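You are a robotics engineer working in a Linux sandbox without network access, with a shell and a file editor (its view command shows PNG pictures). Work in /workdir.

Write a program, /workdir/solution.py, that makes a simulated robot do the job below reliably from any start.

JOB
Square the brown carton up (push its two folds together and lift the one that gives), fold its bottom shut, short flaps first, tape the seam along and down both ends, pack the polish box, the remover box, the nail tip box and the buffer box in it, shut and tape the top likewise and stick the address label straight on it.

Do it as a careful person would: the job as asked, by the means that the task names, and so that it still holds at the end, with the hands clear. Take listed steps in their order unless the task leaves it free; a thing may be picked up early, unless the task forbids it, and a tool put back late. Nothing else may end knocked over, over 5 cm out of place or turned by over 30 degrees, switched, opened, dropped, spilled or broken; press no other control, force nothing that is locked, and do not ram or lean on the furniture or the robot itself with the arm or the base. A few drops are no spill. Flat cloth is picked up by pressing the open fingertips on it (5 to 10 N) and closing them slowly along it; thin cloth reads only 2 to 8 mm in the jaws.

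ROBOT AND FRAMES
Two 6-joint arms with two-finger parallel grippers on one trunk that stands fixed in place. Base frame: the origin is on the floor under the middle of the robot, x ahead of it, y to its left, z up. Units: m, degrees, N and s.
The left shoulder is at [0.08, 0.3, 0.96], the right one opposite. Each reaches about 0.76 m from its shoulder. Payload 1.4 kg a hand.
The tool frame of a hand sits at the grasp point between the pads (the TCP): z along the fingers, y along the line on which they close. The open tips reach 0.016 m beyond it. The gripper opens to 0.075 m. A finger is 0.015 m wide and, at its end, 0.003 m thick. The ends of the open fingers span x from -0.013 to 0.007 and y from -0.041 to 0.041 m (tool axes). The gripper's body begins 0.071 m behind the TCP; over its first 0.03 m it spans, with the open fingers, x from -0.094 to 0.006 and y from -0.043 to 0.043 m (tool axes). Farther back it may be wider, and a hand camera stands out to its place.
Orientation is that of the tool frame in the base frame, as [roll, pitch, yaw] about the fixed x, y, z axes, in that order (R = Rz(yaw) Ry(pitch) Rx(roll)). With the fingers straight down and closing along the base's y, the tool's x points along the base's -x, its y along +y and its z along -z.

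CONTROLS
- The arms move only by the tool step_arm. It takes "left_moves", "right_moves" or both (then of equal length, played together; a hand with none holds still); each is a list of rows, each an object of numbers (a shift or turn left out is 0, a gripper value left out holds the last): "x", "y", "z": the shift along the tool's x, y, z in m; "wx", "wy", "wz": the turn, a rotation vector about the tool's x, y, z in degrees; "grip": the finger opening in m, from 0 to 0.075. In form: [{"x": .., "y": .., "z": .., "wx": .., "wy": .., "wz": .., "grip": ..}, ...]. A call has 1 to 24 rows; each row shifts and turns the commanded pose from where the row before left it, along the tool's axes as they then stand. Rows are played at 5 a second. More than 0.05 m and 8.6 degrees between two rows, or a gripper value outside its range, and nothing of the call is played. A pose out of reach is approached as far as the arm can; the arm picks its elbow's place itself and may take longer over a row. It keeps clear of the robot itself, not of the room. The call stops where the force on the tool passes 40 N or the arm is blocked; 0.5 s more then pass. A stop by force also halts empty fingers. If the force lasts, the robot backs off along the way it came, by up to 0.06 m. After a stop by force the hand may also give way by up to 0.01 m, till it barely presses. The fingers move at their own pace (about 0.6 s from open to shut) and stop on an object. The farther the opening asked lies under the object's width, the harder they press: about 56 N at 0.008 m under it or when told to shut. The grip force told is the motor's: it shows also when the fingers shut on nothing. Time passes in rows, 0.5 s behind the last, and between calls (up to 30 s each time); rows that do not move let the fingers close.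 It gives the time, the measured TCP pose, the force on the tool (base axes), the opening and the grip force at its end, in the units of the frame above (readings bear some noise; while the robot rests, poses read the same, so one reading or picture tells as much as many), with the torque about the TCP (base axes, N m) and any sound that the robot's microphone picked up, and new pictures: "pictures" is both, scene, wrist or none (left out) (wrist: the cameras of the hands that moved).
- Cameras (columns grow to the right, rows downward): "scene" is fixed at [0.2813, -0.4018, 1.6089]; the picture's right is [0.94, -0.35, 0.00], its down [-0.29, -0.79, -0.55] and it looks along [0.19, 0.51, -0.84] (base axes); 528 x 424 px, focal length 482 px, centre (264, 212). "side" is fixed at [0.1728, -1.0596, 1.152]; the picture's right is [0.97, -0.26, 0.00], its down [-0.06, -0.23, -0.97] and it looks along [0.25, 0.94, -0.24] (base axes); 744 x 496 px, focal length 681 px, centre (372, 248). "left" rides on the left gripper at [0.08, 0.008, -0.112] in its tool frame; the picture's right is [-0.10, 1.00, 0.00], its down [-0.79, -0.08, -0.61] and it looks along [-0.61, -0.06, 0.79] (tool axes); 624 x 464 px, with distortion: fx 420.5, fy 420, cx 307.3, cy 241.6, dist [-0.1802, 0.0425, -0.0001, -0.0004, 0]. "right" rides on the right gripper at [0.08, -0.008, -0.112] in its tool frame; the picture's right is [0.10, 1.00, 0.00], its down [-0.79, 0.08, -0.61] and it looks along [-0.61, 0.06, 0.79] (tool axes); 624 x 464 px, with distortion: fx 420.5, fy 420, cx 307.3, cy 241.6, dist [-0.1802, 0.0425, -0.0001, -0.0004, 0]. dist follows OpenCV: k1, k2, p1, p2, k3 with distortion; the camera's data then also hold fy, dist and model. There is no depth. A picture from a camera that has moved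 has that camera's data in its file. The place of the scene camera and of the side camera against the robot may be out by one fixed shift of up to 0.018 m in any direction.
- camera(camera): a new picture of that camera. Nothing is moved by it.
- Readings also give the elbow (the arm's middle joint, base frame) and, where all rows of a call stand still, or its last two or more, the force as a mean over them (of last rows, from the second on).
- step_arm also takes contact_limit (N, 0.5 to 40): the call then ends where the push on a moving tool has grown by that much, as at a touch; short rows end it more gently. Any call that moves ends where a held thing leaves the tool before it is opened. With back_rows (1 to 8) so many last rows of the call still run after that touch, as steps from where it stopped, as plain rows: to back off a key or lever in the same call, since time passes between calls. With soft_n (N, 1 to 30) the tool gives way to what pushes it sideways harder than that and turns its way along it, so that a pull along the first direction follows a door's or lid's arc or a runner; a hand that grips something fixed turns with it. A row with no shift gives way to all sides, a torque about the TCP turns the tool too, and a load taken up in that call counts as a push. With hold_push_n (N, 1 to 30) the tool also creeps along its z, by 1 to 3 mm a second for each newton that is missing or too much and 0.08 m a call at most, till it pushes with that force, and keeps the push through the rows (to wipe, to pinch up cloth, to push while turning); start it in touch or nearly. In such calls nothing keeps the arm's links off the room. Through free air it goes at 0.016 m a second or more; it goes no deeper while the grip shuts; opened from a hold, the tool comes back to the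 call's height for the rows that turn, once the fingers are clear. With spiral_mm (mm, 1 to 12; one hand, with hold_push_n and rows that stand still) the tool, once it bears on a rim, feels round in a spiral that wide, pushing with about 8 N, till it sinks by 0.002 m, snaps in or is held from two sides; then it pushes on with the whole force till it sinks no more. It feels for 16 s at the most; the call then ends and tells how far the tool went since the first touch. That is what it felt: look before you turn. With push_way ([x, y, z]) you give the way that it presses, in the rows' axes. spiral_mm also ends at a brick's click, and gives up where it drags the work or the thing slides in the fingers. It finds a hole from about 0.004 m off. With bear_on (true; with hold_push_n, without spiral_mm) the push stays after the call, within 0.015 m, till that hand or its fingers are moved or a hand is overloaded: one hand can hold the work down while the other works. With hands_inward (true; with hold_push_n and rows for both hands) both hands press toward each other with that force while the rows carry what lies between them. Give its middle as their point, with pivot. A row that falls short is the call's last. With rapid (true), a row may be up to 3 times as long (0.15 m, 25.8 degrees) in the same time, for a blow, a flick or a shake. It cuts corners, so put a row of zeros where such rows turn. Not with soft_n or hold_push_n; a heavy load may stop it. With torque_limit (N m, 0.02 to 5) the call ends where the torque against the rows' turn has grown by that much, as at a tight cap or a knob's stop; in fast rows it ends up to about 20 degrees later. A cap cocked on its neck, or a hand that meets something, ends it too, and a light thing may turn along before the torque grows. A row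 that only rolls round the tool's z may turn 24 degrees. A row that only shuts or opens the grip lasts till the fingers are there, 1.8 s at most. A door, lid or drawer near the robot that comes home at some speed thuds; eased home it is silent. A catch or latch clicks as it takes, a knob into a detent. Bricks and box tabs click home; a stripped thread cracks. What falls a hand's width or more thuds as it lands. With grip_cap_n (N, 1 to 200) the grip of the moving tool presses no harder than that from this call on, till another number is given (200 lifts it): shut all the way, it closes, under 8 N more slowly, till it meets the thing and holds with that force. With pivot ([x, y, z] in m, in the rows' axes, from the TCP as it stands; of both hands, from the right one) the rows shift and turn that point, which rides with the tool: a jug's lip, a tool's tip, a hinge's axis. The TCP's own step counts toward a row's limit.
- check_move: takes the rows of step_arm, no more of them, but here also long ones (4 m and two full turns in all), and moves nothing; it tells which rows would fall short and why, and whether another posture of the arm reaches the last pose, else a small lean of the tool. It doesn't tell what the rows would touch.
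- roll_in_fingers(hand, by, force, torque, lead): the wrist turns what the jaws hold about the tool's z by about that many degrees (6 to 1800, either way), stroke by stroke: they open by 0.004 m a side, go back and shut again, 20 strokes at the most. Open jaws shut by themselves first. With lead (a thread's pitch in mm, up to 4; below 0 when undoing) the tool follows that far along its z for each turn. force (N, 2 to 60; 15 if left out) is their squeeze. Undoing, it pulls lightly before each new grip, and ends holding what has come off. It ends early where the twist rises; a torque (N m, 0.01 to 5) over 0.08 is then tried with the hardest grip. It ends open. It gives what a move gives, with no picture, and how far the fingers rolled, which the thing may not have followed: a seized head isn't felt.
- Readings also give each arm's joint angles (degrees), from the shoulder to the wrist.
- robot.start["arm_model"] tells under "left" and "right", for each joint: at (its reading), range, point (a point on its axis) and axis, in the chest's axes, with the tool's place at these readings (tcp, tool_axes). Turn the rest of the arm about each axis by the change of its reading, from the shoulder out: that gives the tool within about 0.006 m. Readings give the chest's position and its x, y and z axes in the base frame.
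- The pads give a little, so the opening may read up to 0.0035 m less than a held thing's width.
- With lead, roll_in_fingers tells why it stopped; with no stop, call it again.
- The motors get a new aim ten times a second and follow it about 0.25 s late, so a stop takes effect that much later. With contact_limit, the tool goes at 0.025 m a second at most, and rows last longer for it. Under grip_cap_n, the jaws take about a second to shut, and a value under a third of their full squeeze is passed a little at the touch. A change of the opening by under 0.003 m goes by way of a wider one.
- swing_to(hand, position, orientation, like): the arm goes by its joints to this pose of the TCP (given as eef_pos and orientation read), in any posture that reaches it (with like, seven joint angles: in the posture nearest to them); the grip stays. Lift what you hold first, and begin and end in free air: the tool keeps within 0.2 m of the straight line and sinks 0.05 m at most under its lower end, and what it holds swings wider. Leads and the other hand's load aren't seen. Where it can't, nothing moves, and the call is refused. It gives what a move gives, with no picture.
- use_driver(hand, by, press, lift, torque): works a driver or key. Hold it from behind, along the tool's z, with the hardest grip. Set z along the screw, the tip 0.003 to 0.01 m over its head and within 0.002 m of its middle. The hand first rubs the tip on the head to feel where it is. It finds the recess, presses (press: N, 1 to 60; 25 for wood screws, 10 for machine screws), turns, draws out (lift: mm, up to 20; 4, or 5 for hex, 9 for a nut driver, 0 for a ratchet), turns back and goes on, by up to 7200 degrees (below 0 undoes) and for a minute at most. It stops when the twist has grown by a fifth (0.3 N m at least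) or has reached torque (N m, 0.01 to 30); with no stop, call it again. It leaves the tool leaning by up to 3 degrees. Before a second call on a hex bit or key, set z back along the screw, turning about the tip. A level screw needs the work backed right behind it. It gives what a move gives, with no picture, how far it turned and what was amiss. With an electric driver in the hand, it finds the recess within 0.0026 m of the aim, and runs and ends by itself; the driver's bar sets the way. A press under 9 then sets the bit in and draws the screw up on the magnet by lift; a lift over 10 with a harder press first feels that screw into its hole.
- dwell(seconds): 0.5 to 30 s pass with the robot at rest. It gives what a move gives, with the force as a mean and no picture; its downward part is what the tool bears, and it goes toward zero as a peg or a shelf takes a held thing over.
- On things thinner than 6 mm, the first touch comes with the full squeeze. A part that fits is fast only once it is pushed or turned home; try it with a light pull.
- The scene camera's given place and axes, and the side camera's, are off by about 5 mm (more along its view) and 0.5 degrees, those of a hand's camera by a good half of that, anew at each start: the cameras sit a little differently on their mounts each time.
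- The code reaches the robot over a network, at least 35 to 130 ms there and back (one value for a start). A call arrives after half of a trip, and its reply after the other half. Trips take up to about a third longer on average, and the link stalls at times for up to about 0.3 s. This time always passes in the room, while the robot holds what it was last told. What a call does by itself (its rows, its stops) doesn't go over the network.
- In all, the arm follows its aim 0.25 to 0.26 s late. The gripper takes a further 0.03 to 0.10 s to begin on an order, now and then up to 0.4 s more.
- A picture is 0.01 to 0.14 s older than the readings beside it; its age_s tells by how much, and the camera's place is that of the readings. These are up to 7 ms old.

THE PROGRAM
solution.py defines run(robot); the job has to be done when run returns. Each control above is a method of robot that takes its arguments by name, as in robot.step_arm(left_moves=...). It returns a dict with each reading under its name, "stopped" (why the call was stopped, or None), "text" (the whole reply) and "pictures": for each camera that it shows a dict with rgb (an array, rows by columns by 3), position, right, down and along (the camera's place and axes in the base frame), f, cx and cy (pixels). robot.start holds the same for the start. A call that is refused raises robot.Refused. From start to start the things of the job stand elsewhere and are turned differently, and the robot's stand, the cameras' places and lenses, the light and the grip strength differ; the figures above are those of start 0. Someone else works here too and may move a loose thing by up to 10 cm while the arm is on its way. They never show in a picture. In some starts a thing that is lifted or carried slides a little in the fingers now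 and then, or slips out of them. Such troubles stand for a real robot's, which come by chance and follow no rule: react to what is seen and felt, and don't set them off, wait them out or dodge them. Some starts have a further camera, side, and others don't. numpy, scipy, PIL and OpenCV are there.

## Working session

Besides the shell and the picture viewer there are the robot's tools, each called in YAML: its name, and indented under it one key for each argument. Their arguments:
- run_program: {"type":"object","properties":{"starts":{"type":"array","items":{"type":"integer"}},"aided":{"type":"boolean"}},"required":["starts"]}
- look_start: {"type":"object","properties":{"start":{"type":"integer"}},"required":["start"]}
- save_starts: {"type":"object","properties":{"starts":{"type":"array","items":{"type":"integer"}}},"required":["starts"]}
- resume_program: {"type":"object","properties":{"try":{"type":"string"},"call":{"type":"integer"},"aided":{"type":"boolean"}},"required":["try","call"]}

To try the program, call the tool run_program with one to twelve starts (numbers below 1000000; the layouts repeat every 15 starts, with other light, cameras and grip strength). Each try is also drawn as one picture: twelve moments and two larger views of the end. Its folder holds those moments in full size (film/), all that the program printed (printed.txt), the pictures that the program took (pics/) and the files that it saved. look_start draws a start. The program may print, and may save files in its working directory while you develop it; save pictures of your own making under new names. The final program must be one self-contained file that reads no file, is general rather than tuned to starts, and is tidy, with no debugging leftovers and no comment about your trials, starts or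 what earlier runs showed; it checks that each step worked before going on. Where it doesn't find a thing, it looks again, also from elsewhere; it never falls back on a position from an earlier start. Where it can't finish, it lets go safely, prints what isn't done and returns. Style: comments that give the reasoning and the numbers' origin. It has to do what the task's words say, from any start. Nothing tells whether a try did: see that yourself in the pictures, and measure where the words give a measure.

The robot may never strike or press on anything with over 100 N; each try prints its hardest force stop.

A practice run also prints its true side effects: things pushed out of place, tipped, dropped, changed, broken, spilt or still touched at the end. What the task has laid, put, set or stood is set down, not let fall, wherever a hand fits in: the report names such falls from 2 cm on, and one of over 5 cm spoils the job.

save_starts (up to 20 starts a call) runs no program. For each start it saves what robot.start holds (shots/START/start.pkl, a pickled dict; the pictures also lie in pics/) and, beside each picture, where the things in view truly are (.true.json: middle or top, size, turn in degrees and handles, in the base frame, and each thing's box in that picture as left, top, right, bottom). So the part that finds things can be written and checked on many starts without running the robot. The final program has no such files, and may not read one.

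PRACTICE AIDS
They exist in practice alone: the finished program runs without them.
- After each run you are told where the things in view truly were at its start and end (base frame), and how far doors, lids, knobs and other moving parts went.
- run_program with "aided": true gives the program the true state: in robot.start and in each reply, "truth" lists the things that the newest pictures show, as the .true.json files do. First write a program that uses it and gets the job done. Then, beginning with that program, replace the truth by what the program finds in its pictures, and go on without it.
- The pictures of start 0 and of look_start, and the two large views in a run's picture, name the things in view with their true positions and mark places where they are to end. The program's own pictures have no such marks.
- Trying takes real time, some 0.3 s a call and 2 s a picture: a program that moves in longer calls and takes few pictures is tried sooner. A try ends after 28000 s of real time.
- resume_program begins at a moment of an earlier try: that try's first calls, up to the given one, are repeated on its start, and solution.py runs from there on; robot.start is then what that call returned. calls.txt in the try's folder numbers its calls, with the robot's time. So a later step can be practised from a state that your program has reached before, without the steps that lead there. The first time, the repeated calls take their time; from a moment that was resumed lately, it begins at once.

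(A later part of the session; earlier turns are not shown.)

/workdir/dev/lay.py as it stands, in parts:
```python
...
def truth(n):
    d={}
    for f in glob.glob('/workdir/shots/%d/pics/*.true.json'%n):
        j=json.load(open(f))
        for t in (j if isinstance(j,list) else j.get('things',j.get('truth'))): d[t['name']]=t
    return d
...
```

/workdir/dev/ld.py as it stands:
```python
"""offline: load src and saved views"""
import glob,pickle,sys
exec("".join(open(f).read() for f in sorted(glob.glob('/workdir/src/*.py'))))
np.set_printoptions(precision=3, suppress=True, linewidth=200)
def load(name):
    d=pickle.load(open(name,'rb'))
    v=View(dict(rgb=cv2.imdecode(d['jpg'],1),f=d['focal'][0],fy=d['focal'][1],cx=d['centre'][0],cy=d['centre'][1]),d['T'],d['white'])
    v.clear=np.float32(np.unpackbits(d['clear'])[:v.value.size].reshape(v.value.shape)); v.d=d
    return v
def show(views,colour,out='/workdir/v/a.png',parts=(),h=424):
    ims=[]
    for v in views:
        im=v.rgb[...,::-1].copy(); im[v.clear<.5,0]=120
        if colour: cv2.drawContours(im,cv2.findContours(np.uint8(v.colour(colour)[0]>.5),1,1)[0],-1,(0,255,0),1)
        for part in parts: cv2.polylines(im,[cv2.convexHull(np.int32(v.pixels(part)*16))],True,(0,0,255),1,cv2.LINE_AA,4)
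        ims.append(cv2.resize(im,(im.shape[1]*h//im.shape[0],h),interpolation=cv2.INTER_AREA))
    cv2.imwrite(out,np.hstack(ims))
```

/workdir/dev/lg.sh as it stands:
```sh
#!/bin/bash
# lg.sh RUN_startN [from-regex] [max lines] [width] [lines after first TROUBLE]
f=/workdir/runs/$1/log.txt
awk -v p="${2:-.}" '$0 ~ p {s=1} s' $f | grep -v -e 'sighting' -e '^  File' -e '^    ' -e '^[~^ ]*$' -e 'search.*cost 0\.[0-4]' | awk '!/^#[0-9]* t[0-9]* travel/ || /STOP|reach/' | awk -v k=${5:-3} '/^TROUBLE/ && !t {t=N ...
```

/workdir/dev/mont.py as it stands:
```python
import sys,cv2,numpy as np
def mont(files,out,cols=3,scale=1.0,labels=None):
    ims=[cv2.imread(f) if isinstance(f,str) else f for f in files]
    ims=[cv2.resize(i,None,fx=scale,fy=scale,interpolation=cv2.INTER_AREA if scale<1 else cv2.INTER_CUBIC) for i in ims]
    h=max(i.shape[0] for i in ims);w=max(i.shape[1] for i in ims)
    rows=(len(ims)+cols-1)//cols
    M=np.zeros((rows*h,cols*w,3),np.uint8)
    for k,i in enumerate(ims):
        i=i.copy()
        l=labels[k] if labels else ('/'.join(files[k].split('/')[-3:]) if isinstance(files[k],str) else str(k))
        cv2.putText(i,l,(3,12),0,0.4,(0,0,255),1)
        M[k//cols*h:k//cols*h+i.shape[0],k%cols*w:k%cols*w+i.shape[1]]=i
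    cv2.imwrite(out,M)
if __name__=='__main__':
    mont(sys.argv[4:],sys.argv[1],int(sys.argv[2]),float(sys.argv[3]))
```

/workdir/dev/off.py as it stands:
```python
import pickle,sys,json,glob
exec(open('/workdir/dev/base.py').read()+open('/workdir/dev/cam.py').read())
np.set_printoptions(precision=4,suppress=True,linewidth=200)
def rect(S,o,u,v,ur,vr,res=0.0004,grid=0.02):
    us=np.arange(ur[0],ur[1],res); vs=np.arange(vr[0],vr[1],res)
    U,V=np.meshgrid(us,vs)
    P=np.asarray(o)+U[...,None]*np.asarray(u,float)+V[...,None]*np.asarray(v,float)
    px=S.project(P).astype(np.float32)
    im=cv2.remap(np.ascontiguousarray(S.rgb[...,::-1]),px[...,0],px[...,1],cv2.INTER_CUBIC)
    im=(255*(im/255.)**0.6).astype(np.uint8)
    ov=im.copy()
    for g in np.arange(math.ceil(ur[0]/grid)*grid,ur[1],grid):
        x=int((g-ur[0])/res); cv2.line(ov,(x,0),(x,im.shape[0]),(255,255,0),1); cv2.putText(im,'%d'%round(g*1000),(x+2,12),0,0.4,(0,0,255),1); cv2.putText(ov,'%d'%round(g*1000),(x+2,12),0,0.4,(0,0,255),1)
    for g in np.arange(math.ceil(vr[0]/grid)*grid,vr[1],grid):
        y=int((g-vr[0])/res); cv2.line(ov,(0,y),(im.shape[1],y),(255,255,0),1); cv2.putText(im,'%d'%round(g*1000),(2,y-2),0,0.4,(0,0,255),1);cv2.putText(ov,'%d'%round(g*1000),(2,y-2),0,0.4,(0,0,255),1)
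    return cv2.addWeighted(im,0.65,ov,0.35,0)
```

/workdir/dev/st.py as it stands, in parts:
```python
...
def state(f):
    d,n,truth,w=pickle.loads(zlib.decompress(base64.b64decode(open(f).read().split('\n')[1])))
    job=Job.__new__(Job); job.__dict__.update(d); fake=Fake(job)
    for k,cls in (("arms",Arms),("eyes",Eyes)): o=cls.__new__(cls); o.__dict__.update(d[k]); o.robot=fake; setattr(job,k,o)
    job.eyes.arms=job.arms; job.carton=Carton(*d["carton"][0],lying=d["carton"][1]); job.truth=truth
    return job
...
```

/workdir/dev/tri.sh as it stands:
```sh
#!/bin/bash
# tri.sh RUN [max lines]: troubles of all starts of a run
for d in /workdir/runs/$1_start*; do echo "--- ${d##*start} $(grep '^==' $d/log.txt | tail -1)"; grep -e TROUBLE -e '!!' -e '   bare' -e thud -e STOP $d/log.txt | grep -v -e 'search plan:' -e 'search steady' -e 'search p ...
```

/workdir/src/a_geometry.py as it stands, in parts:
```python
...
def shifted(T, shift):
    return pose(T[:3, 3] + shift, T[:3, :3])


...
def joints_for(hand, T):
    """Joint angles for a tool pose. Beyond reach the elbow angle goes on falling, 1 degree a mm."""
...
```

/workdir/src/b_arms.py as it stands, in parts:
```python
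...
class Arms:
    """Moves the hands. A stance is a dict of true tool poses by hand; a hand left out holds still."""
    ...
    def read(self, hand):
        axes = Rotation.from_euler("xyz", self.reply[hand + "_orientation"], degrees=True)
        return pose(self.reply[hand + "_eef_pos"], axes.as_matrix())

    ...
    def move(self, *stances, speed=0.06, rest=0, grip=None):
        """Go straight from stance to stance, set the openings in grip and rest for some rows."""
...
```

```bash
cd /workdir
dev/tri.sh 067 9 | cut -c1-120 | head -90; dev/lg.sh 067_start7 '== square_up' 14 200 2
```

```text
--- 1 == job.tape_seam( ) (call 458)
TROUBLE open_folds:1246 a finger slid over its fold
 search shutting_spot:1383 0.471 -0.149 -14.4 1.88 3.19 cost 1.51 !! 1.6s
 search choose:758 5.8 cost 28.55 !! 0.1s
#300 t581 pick:1774 R[.42 -.024 .767] e[2 2 8] F[2 1 3] w69 STOP 1 (right hand): the force on the tool passed its limit 
TROUBLE pick:1776 the polish box is not between the fingers
 search shutting_spot:1383 0.445 -0.0942 -10.8 28.4 3.49 cost 7.87 !! 2.4s
 search choose:758 30 cost 5.50 !! 0.2s
 bare 0.128 0.81 0.75
 bare 0.134 0.80 0.79
--- 10 == stand_bottom_up (call 161)
TROUBLE open_folds:1249 the fold did not give
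TROUBLE open_folds:1249 the fold did not give
TROUBLE open_folds:1249 the fold did not give
TROUBLE open_folds:1249 the fold did not give
#154 t298 follow:783 L[.362 .352 1.109] e[0 -1 2] F[0 -1 0] w0 heard: thud
TROUBLE tip_over:1328 the carton is not between the fingers
TROUBLE tip_over:1328 the carton is not between the fingers
TROUBLE tip_over:1328 the carton is not between the fingers
TROUBLE tip_over:1328 the carton is not between the fingers
--- 11 == tape_seam (call 194)
TROUBLE open_folds:1249 the fold did not give
TROUBLE roll:1663 no tape comes onto the seam
--- 12 == tape_seam (call 142)
 search choose:758 17.2 cost 2.16 !! 0.1s
 bare 0.121 0.79 0.78
 bare 0.128 0.81 0.79
 bare 0.000 0.36 0.45
 bare 0.007 0.39 0.45
 bare 0.014 0.41 0.45
 bare 0.020 0.44 0.45
 bare 0.027 0.48 0.46
 bare 0.034 0.51 0.46
--- 13 == clear_hands (call 618)
TROUBLE open_folds:1249 the fold did not give
 search choose:758 9.47 cost 6.90 !! 0.1s
 bare 0.121 0.73 0.71
 search look_at:846 34.5 84.5 -0.14 0.291 cost 2.74 !! 0.3s
 search choose:758 50.1 50.4 cost 2.96 !! 0.1s
--- 14 == stand_bottom_up (call 64)
TROUBLE turn_over:1283 the carton does not turn over
--- 3 == tape_seam (call 141)
#208 t409 put_gun_back:1579 R[.319 -.472 .912] e[57 -3 83] F[-1 1 0] w17 STOP 17 (right hand): the held thing left the t
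#232 t464 put_gun_back:1590 R[.248 -.489 .764] e[35 -18 13] F[-9 3 20] w34 STOP 5 (right hand): the force on the tool pa
TROUBLE put_gun_back:1590 5 (right hand): the force on the tool passed its limit at 51 N (the readings are from
--- 5 == stand_bottom_up (call 64)
TROUBLE turn_over:1283 the carton does not turn over
--- 7 == square_up (call 50)
#53 t101 travel:777 R[.593 -.372 .853] e[13 -6 -13] F[-33 9 -10] w0 STOP 1 (right hand): the force on the tool passed it
TROUBLE travel:777 1 (right hand): the force on the tool passed its limit at 40 N (the readings are from
#54 t102 square_up:1164 L[.45 -.011 .866] e[1 -5 -50] F[0 0 0] w0 R[.563 -.366 .812] e[-11 7 -90] F[-28 7 -8] w0 STOP 1 
TROUBLE square_up:1164 1 (right hand): the force on the tool passed its limit at 40 N (the readings are from
--- 8 == stand_bottom_up (call 74)
TROUBLE turn_over:1283 the carton does not turn over
--- 9 == pack (call 297)
TROUBLE pinch:1354 a flap is not between the fingers
 search look_at:846 -66.4 60 5.35 0.5 cost 2.09 !! 0.4s
TROUBLE seek:999 nothing purple of the right size was found
== square_up (call 50)
#51 follow:782 L[.422 .087 .931] w75 R[.477 -.434 .955] e[1 -4 0] w75 | C[.532 -.191 .747] y23 p-0 w2 
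#52 follow:783 L[.45 -.012 .866] R[.592 -.373 .87 ] e[10 -5 -1] F[-24 6 -8] | C[.532 -.19 .747] y23 p-1 w2 
#53 travel:777 R[.593 -.372 .853] e[13 -6 -13] F[-33 9 -10] STOP stopped in row 1 (right hand): the force on the tool passed its limit at 40 N (the reading 
TROUBLE travel:777 stopped in row 1 (right hand): the force on the tool passed its limit at 40 N (the readings are from
#54 square_up:1164 L[.45 -.011 .866] e[1 -5 -50] R[.563 -.366 .812] e[-11 7 -90] F[-28 7 -8] STOP stopped in row 1 (right hand): the force on the tool passed its limit at 40 N (the reading 
TROUBLE square_up:1164 stopped in row 1 (right hand): the force on the tool passed its limit at 40 N (the readings are from
```

```bash
cd /workdir; dev/lg.sh 067_start10 '== square_up' 75 150 200 | grep -v -e fit -e look_at -e follow -e search
```

```text
== square_up (call 44)
#51 open_folds:1224 L[.556 .134 .756] e[-5 0 -4] R[.457 -.233 .76 ] 
#52 open_folds:1227 L[.554 .132 .742] e[-7 -1 5] F[-1 2 13] R[.455 -.233 .74 ] e[1 0 4] F[-1 -2 6] | C[.503 -.054 .746] y-17 p0 w2 
#53 open_folds:1243 L[.552 .125 .744] e[1 18 -6] F[-1 8 4] R[.46 -.22 .751] e[-6 -12 -3] F[-2 -4 0] | C[.505 -.05 .747] y-17 p0 w2 
#54 open_folds:1245 L[.55 .118 .745] e[22 58 -24] F[7 21 4] R[.466 -.216 .765] e[-19 -49 -25] F[-6 -20 0] | C[.508 -.05 .753] y-16 p-0 r1 w7 
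#55 open_folds:1247 L[.551 .123 .743] e[3 29 -6] F[3 12 8] R[.463 -.209 .835] e[-5 -10 -4] F[-1 -4 0] | C[.507 -.045 .789] y-17 p-0 r-9 w11 
#56 open_folds:1248 L[.553 .127 .744] e[-3 9 -3] F[3 3 6] R[.459 -.222 .761] e[-2 -4 1] | C[.505 -.05 .752] y-17 p0 w6 
TROUBLE open_folds:1249 the fold did not give
#57 square_up:1164 L[.547 .131 .788] e[-6 -1 -6] R[.46 -.226 .811] | C[.503 -.054 .747] y-16 p-0 r1 w2 
#68 open_folds:1224 L[.558 .133 .755] e[-5 -1 -4] R[.464 -.235 .761] 
#69 open_folds:1227 L[.556 .133 .741] e[-7 -1 5] F[-2 4 14] R[.462 -.234 .739] e[0 1 4] F[-3 -1 8] 
#70 open_folds:1243 L[.555 .129 .743] e[2 22 -6] F[-2 9 7] R[.469 -.219 .751] e[-4 -9 -3] F[-2 -4 0] | C[.506 -.046 .747] y-16 p-1 r1 w3 
#71 open_folds:1245 L[.553 .122 .744] e[21 62 -24] F[3 24 6] R[.474 -.214 .766] e[-18 -46 -24] F[-5 -17 1] | C[.509 -.045 .754] y-15 p-1 r1 w8 
#72 open_folds:1247 L[.555 .127 .743] e[4 30 -6] F[4 12 9] R[.472 -.206 .837] e[-4 -9 -4] | C[.508 -.04 .789] y-16 p-1 r-9 w12 
#73 open_folds:1248 L[.556 .13 .743] e[-2 12 -3] F[-2 5 7] R[.469 -.219 .763] | C[.506 -.047 .747] y-16 p-1 w2 
TROUBLE open_folds:1249 the fold did not give
#74 square_up:1164 L[.551 .134 .787] e[-5 0 -7] F[5 -2 0] R[.469 -.225 .811] | C[.504 -.051 .747] y-15 p-1 r1 w2 
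#85 open_folds:1224 L[.552 .138 .755] e[-5 0 -4] R[.463 -.233 .76 ] 
#86 open_folds:1227 L[.551 .138 .741] e[-6 0 5] F[2 3 16] R[.464 -.233 .74 ] e[0 0 4] F[-3 0 8] 
#87 open_folds:1243 L[.55 .132 .743] e[1 20 -6] F[-1 8 6] R[.47 -.218 .75 ] e[-4 -11 -3] | C[.507 -.045 .747] y-15 p-1 r1 w2 
#88 open_folds:1245 L[.548 .125 .744] e[19 61 -25] F[5 22 7] R[.473 -.211 .764] e[-17 -47 -24] F[-3 -19 1] | C[.508 -.044 .753] y-15 p-1 w8 
#89 open_folds:1247 L[.55 .13 .743] e[3 28 -6] F[2 11 9] R[.472 -.204 .834] e[-4 -11 -5] F[-2 -4 -1] | C[.508 -.039 .788] y-15 p-1 r-8 w14 
#90 open_folds:1248 L[.551 .133 .743] e[-2 11 -3] F[-2 4 5] R[.47 -.22 .759] | C[.507 -.045 .752] y-15 p-1 r1 w6 
TROUBLE open_folds:1249 the fold did not give
#91 square_up:1164 L[.544 .136 .786] e[-6 -2 -7] R[.47 -.225 .808] | C[.505 -.048 .748] y-14 p0 w3 
#102 open_folds:1224 L[.55 .141 .755] e[-5 0 -4] R[.471 -.232 .76 ] 
#103 open_folds:1227 L[.549 .141 .741] e[-6 -1 5] F[-1 3 13] R[.471 -.231 .74 ] e[1 0 4] F[0 -2 8] 
#104 open_folds:1243 L[.548 .133 .743] e[0 19 -6] F[-1 8 5] R[.474 -.217 .752] e[-5 -12 -4] F[-2 -5 1] | C[.507 -.043 .748] y-14 p-1 r1 w3 
#105 open_folds:1245 L[.546 .126 .744] e[16 60 -25] F[6 22 6] R[.478 -.211 .767] e[-15 -49 -24] F[-5 -20 1] | C[.508 -.043 .754] y-13 p-1 r1 w8 
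#106 open_folds:1247 L[.547 .132 .743] e[2 26 -6] F[4 10 9] R[.476 -.202 .837] e[-5 -12 -5] F[0 -5 0] | C[.508 -.036 .79 ] y-14 p-1 r-7 w19 
#107 open_folds:1248 L[.548 .135 .743] e[-3 9 -3] F[2 4 7] R[.474 -.219 .763] e[-1 -4 0] | C[.506 -.043 .753] y-14 p-1 r1 w7 
TROUBLE open_folds:1249 the fold did not give
#108 square_up:1164 L[.543 .138 .787] e[-5 -1 -6] R[.474 -.224 .813] | C[.505 -.047 .749] y-13 p-0 r1 w4 
#119 open_folds:1224 L[.548 .143 .755] e[-5 0 -4] F[-4 2 0] R[.476 -.233 .759] 
#120 open_folds:1227 L[.546 .143 .741] e[-6 0 5] F[-2 4 12] R[.475 -.231 .74 ] e[0 0 4] F[-2 -1 8] 
#121 open_folds:1243 L[.546 .135 .744] e[0 19 -6] F[4 7 5] R[.48 -.218 .749] e[-3 -13 -4] | C[.506 -.043 .749] y-13 p-1 r1 w4 
#122 open_folds:1245 L[.544 .128 .744] e[14 60 -25] F[2 22 4] R[.484 -.212 .764] e[-12 -51 -24] F[-3 -19 1] | C[.508 -.042 .756] y-12 p-1 r1 w10 
#123 open_folds:1247 L[.545 .133 .743] e[0 24 -6] F[-1 11 8] R[.482 -.202 .834] e[-3 -14 -6] F[-1 -5 1] | C[.508 -.035 .791] y-13 p-0 r-6 w21 
#124 open_folds:1250 L[.545 .131 .742] e[2 37 -4] F[3 15 12] R[.497 -.121 .884] e[-6 -23 -2] F[-3 -9 7] | C[.516 .005 .815] y-13 p-0 w73 
#125 open_folds:1260 L[.546 .13 .783] e[-1 15 -11] F[4 6 -1] R[.498 -.114 .881] e[-6 -21 -1] F[-2 -8 7] | C[.516 .007 .835] y-13 p0 r10 w86 
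#127 open_folds:1263 R[.52 -.013 .836] 
#128 open_folds:1264 R[.5 -.118 .942] 
```

```bash
cd /workdir; ls runs/067_start7 runs/067_start7/film | grep -v -e fit -e view | head -30; cat dev/st.py; grep -n "search" runs/067_start7/log.txt | tail -4; python3 dev/lay.py 2>/dev/null | head -20
```

```text
runs/067_start7:
calls.txt
film
film.png
log.txt
pics
printed.txt
solution.py
state_survey.txt

runs/067_start7/film:
00_0s.png
01_4s.png
02_17s.png
03_24s.png
04_36s.png
05_45s.png
06_58s.png
07_64s.png
08_67s.png
09_74s.png
10_99s.png
11_103s.png
"""offline: job from a saved state, with an ideal robot"""
exec(open('/workdir/dev/ld.py').read())
import zlib,base64,time
class Fake:
    def __init__(s,job): s.job=job; s.rows=0
    def step_arm(s,**k):
        a=s.job.arms; r=dict(a.reply,stopped=None,text="")
        for h in SIDE:
            if h+'_moves' in k:
                T=a.aim[h]; r[h+'_eef_pos']=T[:3,3]; r[h+'_orientation']=Rotation.from_matrix(T[:3,:3]).as_euler('xyz',degrees=True)
                for row in k[h+'_moves']:
                    if 'grip' in row: r[h+'_gripper_width']=max(row['grip'],.0027)
        return r
def state(f):
    d,n,truth,w=pickle.loads(zlib.decompress(base64.b64decode(open(f).read().split('\n')[1])))
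    job=Job.__new__(Job); job.__dict__.update(d); fake=Fake(job)
    for k,cls in (("arms",Arms),("eyes",Eyes)): o=cls.__new__(cls); o.__dict__.update(d[k]); o.robot=fake; setattr(job,k,o)
    job.eyes.arms=job.arms; job.carton=Carton(*d["carton"][0],lying=d["carton"][1]); job.truth=truth
    return job
def explain(job,stance,opening=0.0,carton=None):
    out=[];shapes=[]
    for hand,T in stance.items():
        q=joints_for(hand,T); fingers,arm=job.shape(hand,np.clip(q,LOWEST,HIGHEST),opening); shapes.append(np.vstack([fingers,arm]))
        room=np.minimum(q-LOWEST,HIGHEST-q); t=['%s q%d=%.0f'%(hand[0],i,q[i]) for i in range(6) if room[i]<10]
        for name,parts in list(job.things.items())+[('table',[cuboid(0,2,-2,2,0,TABLE)])]+([('carton',carton.parts())] if carton else []):
            B=Blocks(parts); f,a=B.gap(fingers),B.gap(arm)
            if f<.007 and name not in('table','carton'): t.append('%s fing-%s %.0f'%(hand[0],name,f*1000))
            if a<.014: t.append('%s arm%d-%s %.0f'%(hand[0],np.argmin([B.gap(b[None]) for b in arm]),name,a*1000))
        out+=t
    if len(shapes)==2 and apart(*shapes)<.03: out.append('apart %.0f'%(1000*apart(*shapes)))
    return '; '.join(out)
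import json
def layout(n):
    """ideal job after the survey, from the true places"""
    job=state('/workdir/runs/065_start4/state_survey.txt'); T={}
    for f in glob.glob('/workdir/shots/%d/pics/*.true.json'%n)+glob.glob('/workdir/shots/%d/pics/*.true.json'%(n+15)):
        d=json.load(open(f)); T.update({t['name']:t for t in (d if isinstance(d,list) else d['things'])})
    T.update({'red tape gun':dict(centre=g[:2]+[0],yaw=g[2]) for k,g in json.load(open('/workdir/dev/guns.json')).items() if int(k)==n})
    for h in SIDE: job.arms.offset[h]*=0
    c=T['brown carton']; job.carton=lying(level(*c['centre'][:2],c['yaw']+90),2); job.things={'stand':STAND}; job.places={}
    b=T['green work board']; board=level(*b['centre'][:2],b['yaw']+90); job.things['green board']=[apply(board,GREEN_BOARD)]
    for name,(x,y) in zip(BOXES,((-.125,.055),(-.042,.055),(-.125,-.068),(-.042,-.068))):
        job.places[name]=board@level(x,y,90,.006+BOXES[name][1][2]/2); job.things[name]=[apply(job.places[name],box_shape(name))]
    job.places['label']=board@pose(LABEL_ON_BOARD); job.things['feeder']=[apply(job.places['label'],FEEDER)]
    g=T['red tape gun']; gun=level(*g['centre'][:2],g['yaw'],BOARD+GUN_HALF)@pose((-.094,-.017,0))
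    job.seek=lambda *a:gun; job.find_gun(gun[:3,3],0); del job.seek
    job.edge=job.things["gun board"][0][:,0].mean()-.2
    job.things["leaflet"]=[apply(pose((job.edge+.385,job.carton.spot[1,3],TABLE),turn(Y,15)),cuboid(0,.1,-.3,.35,-.05,.28))]
    return job
57:   search plan_opening:1186<make_room:1192 -0.00255 0.0143 -7.18 -0.00108 -0.00283 14 13.9 84.7 80.4 cost 0.00 3.8s
58:   search plan_opening:1186<make_room:1193 0 0 0 -0.000173 0.00649 14 13.3 83.2 67 cost 0.01 4.1s
59:   search plan_opening:1186<plan:1219 0 0 0 -0.000173 0.00649 14 13.3 83.2 67 cost 0.01 4.0s
0 ('brown car', [0.474, 0.01], -90.0)
1 ('brown car', [0.499, -0.104], -88.0)
2 ('brown car', [0.525, -0.09], -90.0)
3 ('brown car', [0.328, -0.053], -78.0)
4 ('brown car', [0.455, -0.071], -72.0)
5 ('brown car', [0.482, -0.076], -98.0)
6 ('brown car', [0.379, -0.102], -99.0)
7 ('brown car', [0.502, -0.121], -67.0)
8 ('brown car', [0.408, -0.027], -79.0)
9 ('brown car', [0.441, -0.099], -98.0)
10
11 ('brown car', [0.425, -0.09], -90.0)
12 ('brown car', [0.471, -0.102], -112.0)
13 ('brown car', [0.424, -0.13], -104.0)
14 ('brown car', [0.509, -0.017], -106.0)
```

```bash
cd /workdir; python3 dev/mont.py v/a.png 2 1 runs/067_start7/film/10_99s.png runs/067_start7/film/11_103s.png; python3 - <<'E'
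exec(open('/workdir/dev/st.py').read())
j=state('runs/067_start7/state_survey.txt'); print(j.edge, j.places['gun'][:3,3]); 
for n,t in j.truth.items():
    if not n.startswith('brown'): print(n,{k:t[k] for k in t if k in('centre','size','yaw','top')})
E
```

```text
0.30257842124168793 [ 0.392 -0.508  0.775]
polish box {'centre': [0.523, 0.099, 0.763], 'size': [0.098, 0.05, 0.034], 'yaw': 9.0}
remover box {'centre': [0.51, 0.181, 0.765], 'size': [0.096, 0.038, 0.038], 'yaw': 9.0}
nail tip box {'centre': [0.645, 0.119, 0.757], 'size': [0.078, 0.048, 0.022], 'yaw': 9.0}
buffer box {'centre': [0.632, 0.201, 0.759], 'size': [0.076, 0.05, 0.027], 'yaw': 9.0}
address label {'centre': [0.567, 0.302, 0.821], 'size': [0.06, 0.09, 0.0], 'yaw': 9.0}
green work board {'centre': [0.558, 0.232, 0.743], 'size': [0.23, 0.34, 0.006], 'yaw': 9.0}
label feeder {'centre': [0.561, 0.339, 0.783], 'size': [0.12, 0.118, 0.075], 'yaw': 9.0}
red tape gun {'centre': [0.525, -0.491, 0.775], 'size': [0.307, 0.125, 0.058], 'yaw': -7.0}
```

View /workdir/v/a.png

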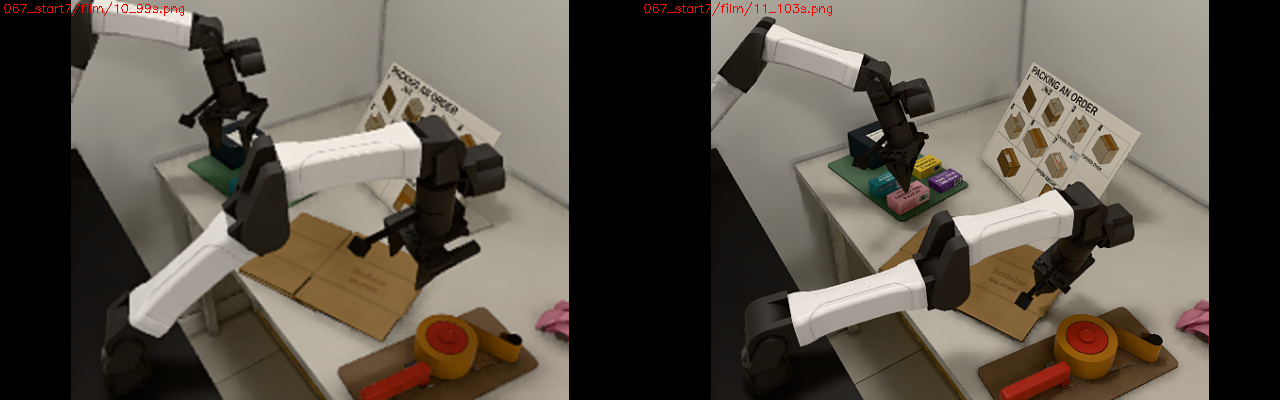

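```bash
cd /workdir; cat src/a_geometry.py src/b_arms.py > solution.py; cat >> solution.py <<'E'

def run(robot):
    np.set_printoptions(precision=3, suppress=True, linewidth=200)
    a=Arms(robot); r=robot.start
    print(r["text"][:200]); print(r["right_joint angles"], joints_for("right",a.read("right")), r["right_ft_force"])
    T=a.read("right")
    for d in (0.003,0.006,0.012,0.02):
        a.move({"right":shifted(T,-d*X)},rest=2); r=a.reply
        print(r["right_joint angles"], joints_for("right",a.read("right")), joints_for("right",a.aim["right"])[2], r["right_ft_force"], (a.read("right")-a.aim["right"])[:3,3])
E
```

```text
(no output)
```

resume_program:
  try: "067_start7"
  call: 52

```text
start 7: the program crashed; ended at 101 s after 1 calls; force stops 1, the hardest at 40 N; side effects: order back bottom is still touched; picture: runs/068_start7/film.png
truly, at the start (base frame, m): brown carton middle [0.502, -0.121, 0.742], turned -67.0 degrees; polish box middle [0.523, 0.099, 0.763], turned 9.0 degrees; brown carton inside top [0.464, -0.137, 0.818], turned -67.0 degrees; remover box middle [0.51, 0.181, 0.765], turned 9.0 degrees; nail tip box middle [0.645, 0.119, 0.757], turned 9.0 degrees; buffer box middle [0.632, 0.201, 0.759], turned 9.0 degrees; address label middle [0.567, 0.302, 0.821], turned 9.0 degrees; brown carton left bottom flap middle [0.415, -0.125, 0.748], turned to 0.0 degrees (shut 90.0, open 0.0); brown carton front bottom flap middle [0.423, -0.154, 0.742], turned to 0.0 degrees (shut 90.0, open 0.0); brown carton left wall middle [0.491, -0.093, 0.748], turned to 2.0 degrees (shut 90.0, open 0.0); brown carton back bottom flap middle [0.481, -0.292, 0.751], turned to 0.0 degrees (shut 90.0, open 0.0); brown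 carton right bottom flap middle [0.496, -0.319, 0.744], turned to -0.0 degrees (shut 90.0, open 0.0); brown carton left top flap middle [0.567, -0.061, 0.748], turned to 0.0 degrees (shut 90.0, open 0.0); brown carton back wall middle [0.561, -0.259, 0.751], turned to 178.0 degrees (shut 90.0, open 0.0); green work board middle [0.558, 0.232, 0.743], turned 9.0 degrees; brown carton front top flap middle [0.582, -0.087, 0.742], turned to 0.0 degrees (shut 90.0, open 0.0)
truly, at the end (base frame, m): brown carton middle [0.502, -0.121, 0.742], turned -67.0 degrees; polish box middle [0.523, 0.099, 0.763], turned 9.0 degrees; brown carton inside top [0.464, -0.137, 0.818], turned -67.0 degrees; remover box middle [0.51, 0.181, 0.765], turned 9.0 degrees; nail tip box middle [0.645, 0.119, 0.757], turned 9.0 degrees; buffer box middle [0.632, 0.201, 0.759], turned 9.0 degrees; address label middle [0.567, 0.302, 0.821], turned 9.0 degrees; brown carton right bottom flap middle [0.496, -0.319, 0.744], turned to -0.0 degrees (shut 90.0, open 0.0); brown carton back bottom flap middle [0.481, -0.292, 0.751], turned to 0.0 degrees (shut 90.0, open 0.0); brown carton back wall middle [0.561, -0.259, 0.751], turned to 178.0 degrees (shut 90.0, open 0.0); red tape gun middle [0.525, -0.491, 0.775], turned -7.0 degrees; brown work board middle [0.541, -0.498, 0.743], turned -97.0 degrees; brown carton left wall middle [0.491, -0.093, 0.748], turned to 2.0 degrees (shut 90.0, open 0.0); brown carton back top flap middle [0.64, -0.225, 0.751], turned to 0.0 degrees (shut 90.0, open 0.0); brown carton left top flap middle [0.567, -0.061, 0.748], turned to 0.0 degrees (shut 90.0, open 0.0); brown carton left bottom flap middle [0.415, -0.125, 0.748], turned to 0.0 degrees (shut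 90.0, open 0.0)
truly, parts that move: brown carton left bottom flap turns from 90 (shut) to 0 (open) degrees: 0 at the start, 0 to 0 on the way, 0 at the end; brown carton front bottom flap turns from 90 (shut) to 0 (open) degrees: 0 at the start, 0 to 0 on the way, 0 at the end; brown carton left wall turns from 90 (shut) to 0 (open) degrees: 2 at the start, 2 to 2 on the way, 2 at the end; brown carton back bottom flap turns from 90 (shut) to 0 (open) degrees: 0 at the start, 0 to 0 on the way, 0 at the end; brown carton right bottom flap turns from 90 (shut) to 0 (open) degrees: -0 at the start, -0 to -0 on the way, -0 at the end; brown carton left top flap turns from 90 (shut) to 0 (open) degrees: 0 at the start, 0 to 0 on the way, 0 at the end; brown carton back wall turns from 90 (shut) to 0 (open) degrees: 178 at the start, 178 to 178 on the way, 178 at the end; brown carton front top flap turns from 90 (shut) to 0 (open) degrees: 0 at the start, 0 to 0 on the way, 0 at the end
time: 100.6
left_eef_pos: [0.4634, -0.0091, 0.8867]
left_orientation: [-162.4, 4.5, -145.0]
left_ft_force: [0.5, 0.8, 0.8]
left_mean force: [-0.5, 0.41, 0.38]
left_wrist_torque: [-0.03, 0.02, 0.02]
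le
[-12.9, 63.9, 0.0, 28.5, 63.9, 68.4, -20.6] [-12.887  63.164  29.065  63.069  68.411 -20.657] [-24.8, 6.8, -8.8]
Traceback (most recent call last):
  File "solution.py", line 387, in run
    a.move({"right":shifted(T,-d*X)},rest=2); r=a.reply
    ~~~~~~^^^^^^^^^^^^^^^^^^^^^^^^^^^^^^^^^^
  File "solution.py", line 317, in move
    aims = aims[self.play(aims[:24], grip or {}):]
                ~~~~~~~~~^^^^^^^^^^^^^^^^^^^^^^^
  File "solution.py", line 365, in play
    raise Trouble(why)
<run_path>.Trouble: stopped in row 1 (right hand): the force on the tool passed its limit at 40 N (the readings are from after the stop); the commanded pose is now the measured one
```

```bash
cd /workdir; ls runs/068_start7/film; cat runs/068_start7/calls.txt | tail -3 | cut -c1-300; f=$(ls runs/068_start7/film/* | tail -1); python3 dev/mont.py v/a.png 1 1 $f
```

```text
00_0s.png
01_11s.png
02_24s.png
03_31s.png
04_36s.png
05_45s.png
06_58s.png
07_64s.png
08_69s.png
09_79s.png
10_99s.png
11_101s.png
51 98.6 s step_arm
52 100.6 s step_arm
53 101.3 s step_arm
```

View /workdir/v/a.png

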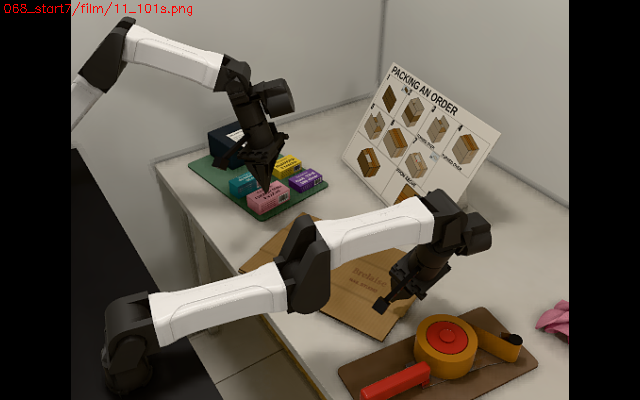

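```bash
cd /workdir; cat src/g_tape.py src/h_pack.py
```

```text
    # ----- taping

    def close_in(self, name, plan, find, grip):
        """Travel to the stance that plan() gives first, until the thing is seen from there where expected."""
        for _ in range(5):
            stance, *chosen = plan()
            self.travel(stance, grip)
            before = self.places[name]
            find(before[:3, 3], 0.16, self.eyes.views(*stance))
            if distance(before, self.places[name]) < 0.015:
                return chosen
        raise Trouble(f"the {name} does not keep still")

    def swinging(self, gun, grasp, tilt, dip):
        """The right hand at a point of the gun's handle, which is lifted to a tilt while the nose stays put."""
        T = gun @ pose(NOSE + turn(Y, tilt) @ (grasp - NOSE), hand_axes(0, dip))
        return {"right": pushing("right", T, GUN_WEIGHT * (0.3 + 0.25 * cos(tilt)) * UP, np.zeros(3))}

    def plan_swing(self, gun, hold):
        """The hand's dip with the gun lying, and the gun's tilt when the hand has come to its hold."""
        blocks, grasp, angle = self.blocks("gun", "gun board"), hold[:3, 3], -atan(hold[2, 2], hold[0, 2])

        def way(dip, tilt, count=4):
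            return [self.swinging(gun, grasp, *both) for both in np.linspace((0, dip), (tilt, tilt + angle), count)]

        return way(*search(lambda *how: self.strain(way(*how), blocks, Blocks(self.carton.parts()), 0.03),
                           (65, 45, 95), (72, 62, 76)), 16)

    def take_gun(self, angle):
        """The gun lies on its side and the wrist can't turn it upright: it has to swivel between the fingers.

        So the handle is lifted in a light grip, round the nose, until it is at that angle to the fingers.
        """
        arms, hold = self.arms, gun_hold(angle)

        def plan():
            return {"right": shifted(self.plan_swing(self.places["gun"], hold)[0]["right"], (-0.03, 0, 0.09))},

        for _ in range(5):
            last = self.places["gun"]
            self.close_in("gun", plan, self.find_gun, {"right": 0.07})
            if "gun's place" not in self.places or distance(last, self.places["gun"]) > 0.02:
                self.places["gun's place"] = self.places["gun"]  # it goes back to where it was put, by whomever
            way = self.plan_swing(self.places["gun"], hold)
            arms.move({"right": shifted(way[0]["right"], 0.05 * UP)}, {"right": shifted(way[0]["right"], -0.002 * UP)}, rest=1)
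            arms.shut("right", force=10)
            if self.has_gun():
                arms.move(*way, speed=0.07, rest=3)
                arms.shut("right")
                self.bear_gun(hold)
                arms.move({"right": shifted(arms.at("right"), 0.04 * UP)})
            if self.has_gun():
                del self.things["gun"]
                return
            self.seek_gun()
        raise Trouble("the gun does not stay between the fingers")

    def has_gun(self):
        return 0.015 < self.arms.opening("right") < 0.028  # its handle is 0.022 thick

    def seek_gun(self):
        """Take the empty hand up from wherever the gun was let go, and see where that lies."""
        arms = self.arms
        arms.load.pop("right", None)
        arms.move({"right": arms.at("right")}, grip={"right": 0.05}, rest=3)
        arms.move({"right": shifted(arms.at("right"), (-0.03, 0, 0.09))}, speed=0.1, rest=2, grip={"right": 0.07})
        self.find_gun(self.places["gun's place"][:3, 3], 0.25, self.eyes.views("right"))

    def bear_gun(self, hold):
        self.hold = hold
        self.arms.load["right"] = apply(inv(hold), GUN_POINTS), GUN_WEIGHT, apply(inv(hold), GUN_MIDDLE)

    def put_gun_back(self):
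        """Stand it on its nose where it lay and let the handle down the way it was lifted; then push it straight."""
        arms, home = self.arms, self.places["gun's place"]
        if "right" in arms.load:
            load = arms.load.pop("right")
            way = self.plan_swing(home @ pose(0.018 * X), self.hold)  # the nose is dragged back by about that much
            arms.load["right"] = load
            self.travel({"right": shifted(way[-1]["right"], 0.04 * UP)})
            if self.has_gun():
                arms.move({"right": shifted(way[-1]["right"], -0.005 * UP)}, speed=0.04, rest=2)
                del arms.load["right"]
                arms.move(way[-1], rest=1)
                arms.shut("right", force=10)
                arms.move(*way[::-1], {"right": shifted(way[0]["right"], -0.005 * UP)}, speed=0.07, rest=2)
                arms.shut("right")
            self.seek_gun()
        for _ in range(2):
            off = inv(home @ pose(GUN_MIDDLE)) @ self.places["gun"] @ pose(GUN_MIDDLE)
            if distance(off, pose()) < 0.03 and abs(yaw_of(off)) < 15:
                return
            start, goal = (self.plan_swing(gun, self.hold)[0]["right"] for gun in (self.places["gun"], home))
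            self.travel({"right": shifted(start, 0.06 * UP)}, {"right": 0.07})
            arms.move({"right": shifted(start, -0.002 * UP)}, rest=1)
            arms.shut("right")
            arms.move(*[{"right": shifted(T, lift * UP)} for T, lift in ((start, 0.02), (goal, 0.02), (goal, -0.005))], rest=2)
            self.seek_gun()

    def rolling(self, *where, **how):
        return rolling(self.carton, self.hold, *where, **how)

    def steadying(self, x, y, heading, dip, force=0.0, off=0.0):
        """The left hand's shut fingers on top of the carton."""
        T = self.carton.rim @ tip_pose((x, y, CARD + off), hand_axes(heading, dip), APEX)
        return {"left": pushing("left", T, -force * UP, APEX)}

    def plan_taping(self):
        """The gun's angle to the fingers, and its tilt at both ends of each stretch of tape."""
        blocks, carton = self.blocks("gun"), Blocks(self.carton.parts())

        def tilt_at(angle, along, wish):
            self.bear_gun(gun_hold(angle))
            costs = {tilt: self.strain([self.rolling(along, tilt, off=off) for off in (0, 0.02)], blocks, carton)
                     + ((tilt - wish[0]) / 60) ** 2 for tilt in np.linspace(*wish[1:], 9)}
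            del self.arms.load["right"]
            return min((cost, tilt) for tilt, cost in costs.items())

        plans = {angle: np.array([[tilt_at(angle, *end) for end in zip(*stretch)] for stretch in zip(STRETCHES, TILTS)])
                 for angle in range(-44, -61, -4)}
        angle = min(plans, key=lambda angle: plans[angle][..., 0].sum())
        return angle, plans[angle][..., 1]

    def measure_hold(self, tilt):
        """Show the roller to the left camera, which looks along the seam, to see how the gun lies in the fingers."""
        for cameras in (("left", *self.eyes.fixed), ("left",)):
            self.travel(self.rolling(-0.07, tilt, off=0.012 + 0.01 * len(cameras)))
            hand, hold = self.arms.at("right"), self.hold

            def held(x):
                """The hand sags under the gun, which has also swivelled by an unknown angle."""
                return shifted(hold, x[0] * vec(cos(tilt), -sin(tilt), 0)) @ pose(axes=turn(Y, x[1]))

            views = self.eyes.views(*cameras)
            for view in views:
                view.hide(self.carton.parts(), 0.004)
            fit = Fit(views, "tape", lambda x: [apply(hand @ inv(held(x)), part) for part in (ROLL, LEAD)], (0, 0), (0.004, 6))
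            if fit.match > 0.3:
                self.bear_gun(held(fit.values))

    def roll(self, stretch, tilts, attempt):
        """Roll along a stretch until the tape is heard to come off; each further pass lies a little elsewhere."""
        arms, (start, end), before = self.arms, STRETCHES[stretch], self.arms.rips
        force, wanted = (8, 2) if abs(start) < END else (5.5, 1)  # it sticks from about 4 N
        farther = math.copysign(0.006 * attempt, end - start)

        def at(share, force=0.0, off=0.0, trim=(0.0, 0.0)):
            return self.rolling(start + share * (end - start), np.interp(share, (0, 1), tilts), force, off, *trim)

        def roller(T):
            return apply(inv(self.carton.rim) @ T @ inv(self.hold), ROLLER)

        ahead = (roller(at(1)["right"]) - roller(at(0)["right"])) / (end - start)
        for aside in (0, 0.008, -0.008, 0.017, -0.017):
            aim = trim = vec(aside, farther)
            shares = np.linspace(0, 1, round(abs(end - start) / 0.02) + 1)
            for share, push, off in [(0, 0, 0.012), (0, force / 2, 0)] + [(share, force + attempt, 0) for share in shares]:
                arms.move(at(share, push, off, trim), speed=0.04, rest=1)
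                error = roller(at(share, 0, off, aim)["right"]) - roller(arms.at("right"))
                SPY.gun(self, at(share, 0, off, aim))
                if not self.has_gun():
                    raise Trouble("the gun slipped out of the fingers")
                if np.linalg.norm(error) > 0.028:  # it slipped over an edge
                    break
                trim = aim + np.clip(trim - aim + 0.6 * vec(error[0], error @ ahead), -0.012, 0.012)
            arms.move(at(share, off=0.004, trim=trim), at(share, off=0.015), rest=1)
            if arms.rips - before >= wanted - attempt:
                return
        if stretch == 2:
            raise Trouble("no tape comes onto the seam")

    def bare_stretches(self):
        """The stretches that are seen to lack tape somewhere. Tape is richer in colour than the card beside it."""
        yaw = yaw_of(self.carton.spot)
        views = self.look_at(self.carton.rim[:3, 3], {hand: yaw - 75 * s for hand, s in SIDE.items()}, away=0.38)
        self.see_carton(views)
        carton, bare = self.carton, set()
        for view, s, stretches in zip(views, SIDE.values(), ((1, 0), (2, 3))):
            self.fit_carton([view], shift=0.004)  # takes up this view's own error
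            for along in (*np.linspace(0, END - 0.007, 16), *(END + np.linspace(0.013, 0.037, 5))):
                y, z = s * min(along, END), CARD - max(0.0, along - END)
                points = apply(self.carton.rim, [[(side * x, y, z) for x in np.linspace(*band, 8) for side in (1, -1)]
                                                 for band in ((0.004, 0.016), (0.036, 0.06))])
                clear = view.sample(view.clear, points) > 0.9
                if clear.any(axis=1).all():
                    on, beside = (np.median(row[use]) for row, use in zip(view.sample(view.saturation, points), clear))
                    if on < beside + (0.15 if along < END else 0.07):
                        log("   bare %.3f %.2f %.2f" % (s * along, on, beside))
                        bare.add(stretches[int(along > END)])
            self.carton = carton
        return bare

    def steady(self, stances):
        """The left hand moves over to bear on the carton beside the seam, clear of the gun in these stances."""
        arms, blocks, carton = self.arms, self.blocks(), Blocks(self.carton.parts())

        def cost(*how):
            return self.strain([self.steadying(*how) | stance for stance in stances], blocks, carton)

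        how = min((search(cost, (x, x - 0.006, x + 0.006), (0.03, -0.06, 0.08), (heading, heading - 35, heading + 35), (25, 12, 45))
                   for x, heading in ((-0.06, -25), (0.06, -130))), key=lambda how: cost(*how))
        arms.move({"left": shifted(arms.at("left"), 0.03 * UP)})
        self.travel(self.steadying(*how, off=0.025), {"left": 0.0})
        self.fit_carton(self.eyes.views("left", "scene"), shift=0.006)
        arms.move(self.steadying(*how), self.steadying(*how, 17), speed=0.04, rest=1)

    def lay_tape(self, bare, attempt):
        """Two strips that overlap in the middle: the first has to hold the flaps before the left hand can leave them."""
        arms = self.arms
        views = self.look_at(self.carton.frame[:3, 3], {"right": yaw_of(self.carton.spot) + 75}, away=0.38)
        self.fit_carton(views + self.eyes.views("scene"), shift=0.015)
        angle, tilts = self.plan_taping()
        self.take_gun(angle)
        self.measure_hold(tilts[2, 1])

        def over(*ends, off=0.022):
            return [self.rolling(STRETCHES[stretch][end], tilts[stretch, end], off=off) for stretch, end in ends]

        if 2 in bare:
            self.roll(2, tilts[2], attempt)
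        if 3 in bare:
            arms.move(*over((2, 1), (3, 1)))
            self.roll(3, tilts[3], attempt)
        arms.move(*over((2, 1), off=0.03))
        if bare & {0, 1}:
            self.steady(over((1, 0), (1, 1), (0, 0), off=0.0))
            arms.move(*over((1, 0)), speed=0.1)
            if 1 in bare:
                self.roll(1, tilts[1], attempt)
            if 0 in bare:  # last, since this push may shift the carton
                arms.move(*over((1, 1), (0, 1)))
                self.roll(0, tilts[0], attempt)
            arms.move(*over((1, 1), (1, 0)), *over((2, 1), off=0.04), speed=0.1)

    def tape_seam(self):
        bare = set(range(len(STRETCHES)))
        for attempt in range(4):
            if attempt:
                self.travel(self.steadying(0, 0.055, -90, 45, off=0.025), {"left": 0.052})
                self.arms.move(self.steadying(0, 0.055, -90, 45), self.steadying(0, 0.055, -90, 45, 16))
            for slips in range(4):
                try:
                    self.lay_tape(bare, attempt)
                    break
                except Trouble:
                    if self.has_gun() or "gun" in self.things or slips == 3:
                        raise
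                    self.seek_gun()
            self.arms.move({"left": self.arms.at("left")}, {"left": shifted(self.arms.at("left"), 0.03 * UP)})
            self.put_gun_back()
            bare = self.bare_stretches()
            if not bare:
                return
        raise Trouble("the tape has gaps")

    # ----- packing

    def pick(self, hand, name, behind, dips, leans):
        """Take a box across its width, so far behind its middle; gives the hand's pose in the box's frame."""
        arms, width = self.arms, BOXES[name][1][1]

        def gripping(end, dip, lean):
            hold = box_hold(name, behind, dip)
            return self.places[name] @ level(0, 0, end, 0) @ tip_pose(apply(hold, TIP), turn(X, lean) @ hold[:3, :3])

        def plan():
            blocks = Blocks(sum((parts for thing, parts in self.things.items() if thing not in (name, "green board")),
                                self.carton.parts()))

            def way(*how):
                T = gripping(*how)
                return [{hand: shifted(T @ pose(-0.03 * UP), 0.04 * UP)}, {hand: T}]

            how = min((search(lambda *how: self.strain(way(*how), blocks, None, 0.075), (end, end, end), dips, leans)
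                       for end in (0, 180)), key=lambda how: self.strain(way(*how), blocks, None, 0.075) + abs(how[2]) / 20)
            return way(*how)[0], *how

        how = self.close_in(name, plan, lambda *where: self.find_box(name, *where, hand), {hand: 0.075})
        T = gripping(*how)
        arms.move({hand: shifted(T, 0.03 * UP)}, {hand: T}, rest=1)
        if abs(arms.shut(hand, force=22) - width) > 0.008:
            arms.move(grip={hand: 0.075}, rest=3)
            raise Trouble(f"the {name} is not between the fingers")
        hold = box_hold(name, behind, how[1])
        arms.load[hand] = apply(inv(hold), box_shape(name)), 0.6, inv(hold)[:3, 3]
        self.taken_from[hand] = T
        del self.things[name]
        arms.move({hand: shifted(T, 0.05 * UP)}, speed=0.1)
        return hold

    def set_down(self, hand, name, hold, way):
        """Bring the held box along a way of its poses, and let go of it at the last."""
        arms, width = self.arms, BOXES[name][1][1]
        stances = [{hand: box @ hold} for box in way]
        self.travel(stances[0])
        if arms.opening(hand) < 0.01:
            del arms.load[hand]
            raise Trouble(f"the {name} slipped out of the fingers")
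        arms.move(*stances[1:], speed=0.05, rest=2)
        del arms.load[hand]
        arms.move(grip={hand: width + 0.014}, rest=3)
        arms.move(*stances[-2::-1], speed=0.08)
        self.places[name] = way[-1]
        self.things[name] = [apply(way[-1], box_shape(name))]

    def hand_over(self, name):
        """The left hand sets a box down beside the carton, where the right one can take it from above."""
        hold = self.pick("left", name, 0.0, (70, 35, 95), (0, -20, 20))
        blocks = Blocks(sum(self.things.values(), self.carton.parts()))
        height = BOXES[name][1][2]

        def cost(*place):
            box = level(*place, TABLE + height / 2)
            corners = apply(box, box_shape(name))
            return (lack(corners[:, 0].min() - self.edge, 0.03) + lack(blocks.gap(balls_of(corners)), 0.025)
                    + sum(self.strain([{hand: shifted(box @ T, lift * UP)} for lift in (0, 0.07)], blocks, None, 0.075)
                          for hand, T in (("left", hold), ("right", box_hold(name, 0.022, 95)))))

        x, y, _ = apply(self.carton.spot, (0, END + 0.09, 0))
        box = level(*search(cost, (x, x - 0.12, x + 0.1), (y, y - 0.05, y + 0.08), (-10, -60, 40)), TABLE + height / 2)
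        self.set_down("left", name, hold, [shifted(box, 0.05 * UP), box])
        self.park("left")

    def move_to_pack(self):
        """Set the carton before the right arm, which has to reach into it from straight above."""
        blocks, (x, y, _) = self.blocks(), self.work_spot()

        def cost(*place):
            carton = self.carton.at(level(*place))
            stances = [{"right": box @ box_hold(name, 0.022, 95)} for name in list(BOXES)[:2] for box in way_in(carton, name)[::3]]
            return self.crowding(carton) + self.strain(stances + [by_short_flaps(carton, 50)], blocks)

        x = max(self.edge + 0.115, 0.35)
        self.carry_by_short_flaps(level(*search(cost, (x, x - 0.03, x + 0.06), (min(y - 0.14, -0.2), y - 0.25, y), (0, -15, 15))))
        self.arms.move(grip=both(0.03), rest=2)
        self.arms.move({hand: shifted(self.arms.at(hand), 0.05 * UP) for hand in SIDE})
        self.see_carton(flaps=6)

    def is_inside(self, name):
        """Look into the carton for a box, leaving out what the walls and flaps hide."""
        box = way_in(self.carton, name)[-1]
        views = self.look_at(box[:3, 3], {"right": yaw_of(self.carton.spot)}, 108, 0.36, 28) + self.eyes.views("scene")
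        self.fit_carton(views, flaps=4, shift=0.01)
        for view in views:
            for side in range(4):
                if apply(inv(self.carton.wall(side)[0]), view.T[:3, 3])[0] > 0:
                    view.hide(self.carton.parts()[3 * side:3 * side + 2], 0.004)
        # In the brown shade only a part of it keeps its colour.
        windows = [(view.draw([apply(box, box_shape(name))]) * view.clear, view.colour(BOXES[name][0])[0]) for view in views]
        return sum((window * has).sum() for window, has in windows) > 0.08 * sum(window.sum() for window, _ in windows)

    def pack(self):
        self.move_to_pack()
        for name in BOXES:
            for _ in range(4):
                try:
                    if np.linalg.norm((self.places[name][:3, 3] - SHOULDER["right"])[:2]) > 0.44:
                        self.park("right")
                        self.hand_over(name)
                    hold = self.pick("right", name, 0.022, (95, 95, 95), (0, 0, 0))
                    self.set_down("right", name, hold, way_in(self.carton, name))
                    del self.things[name]
                except Trouble:
                    self.back_off()
                if self.is_inside(name):
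                    break
                self.find_box(name, self.places[name][:3, 3], 0.4, self.eyes.views(*self.eyes.fixed))
            else:
                raise Trouble(f"the {name} is not in the carton")
```

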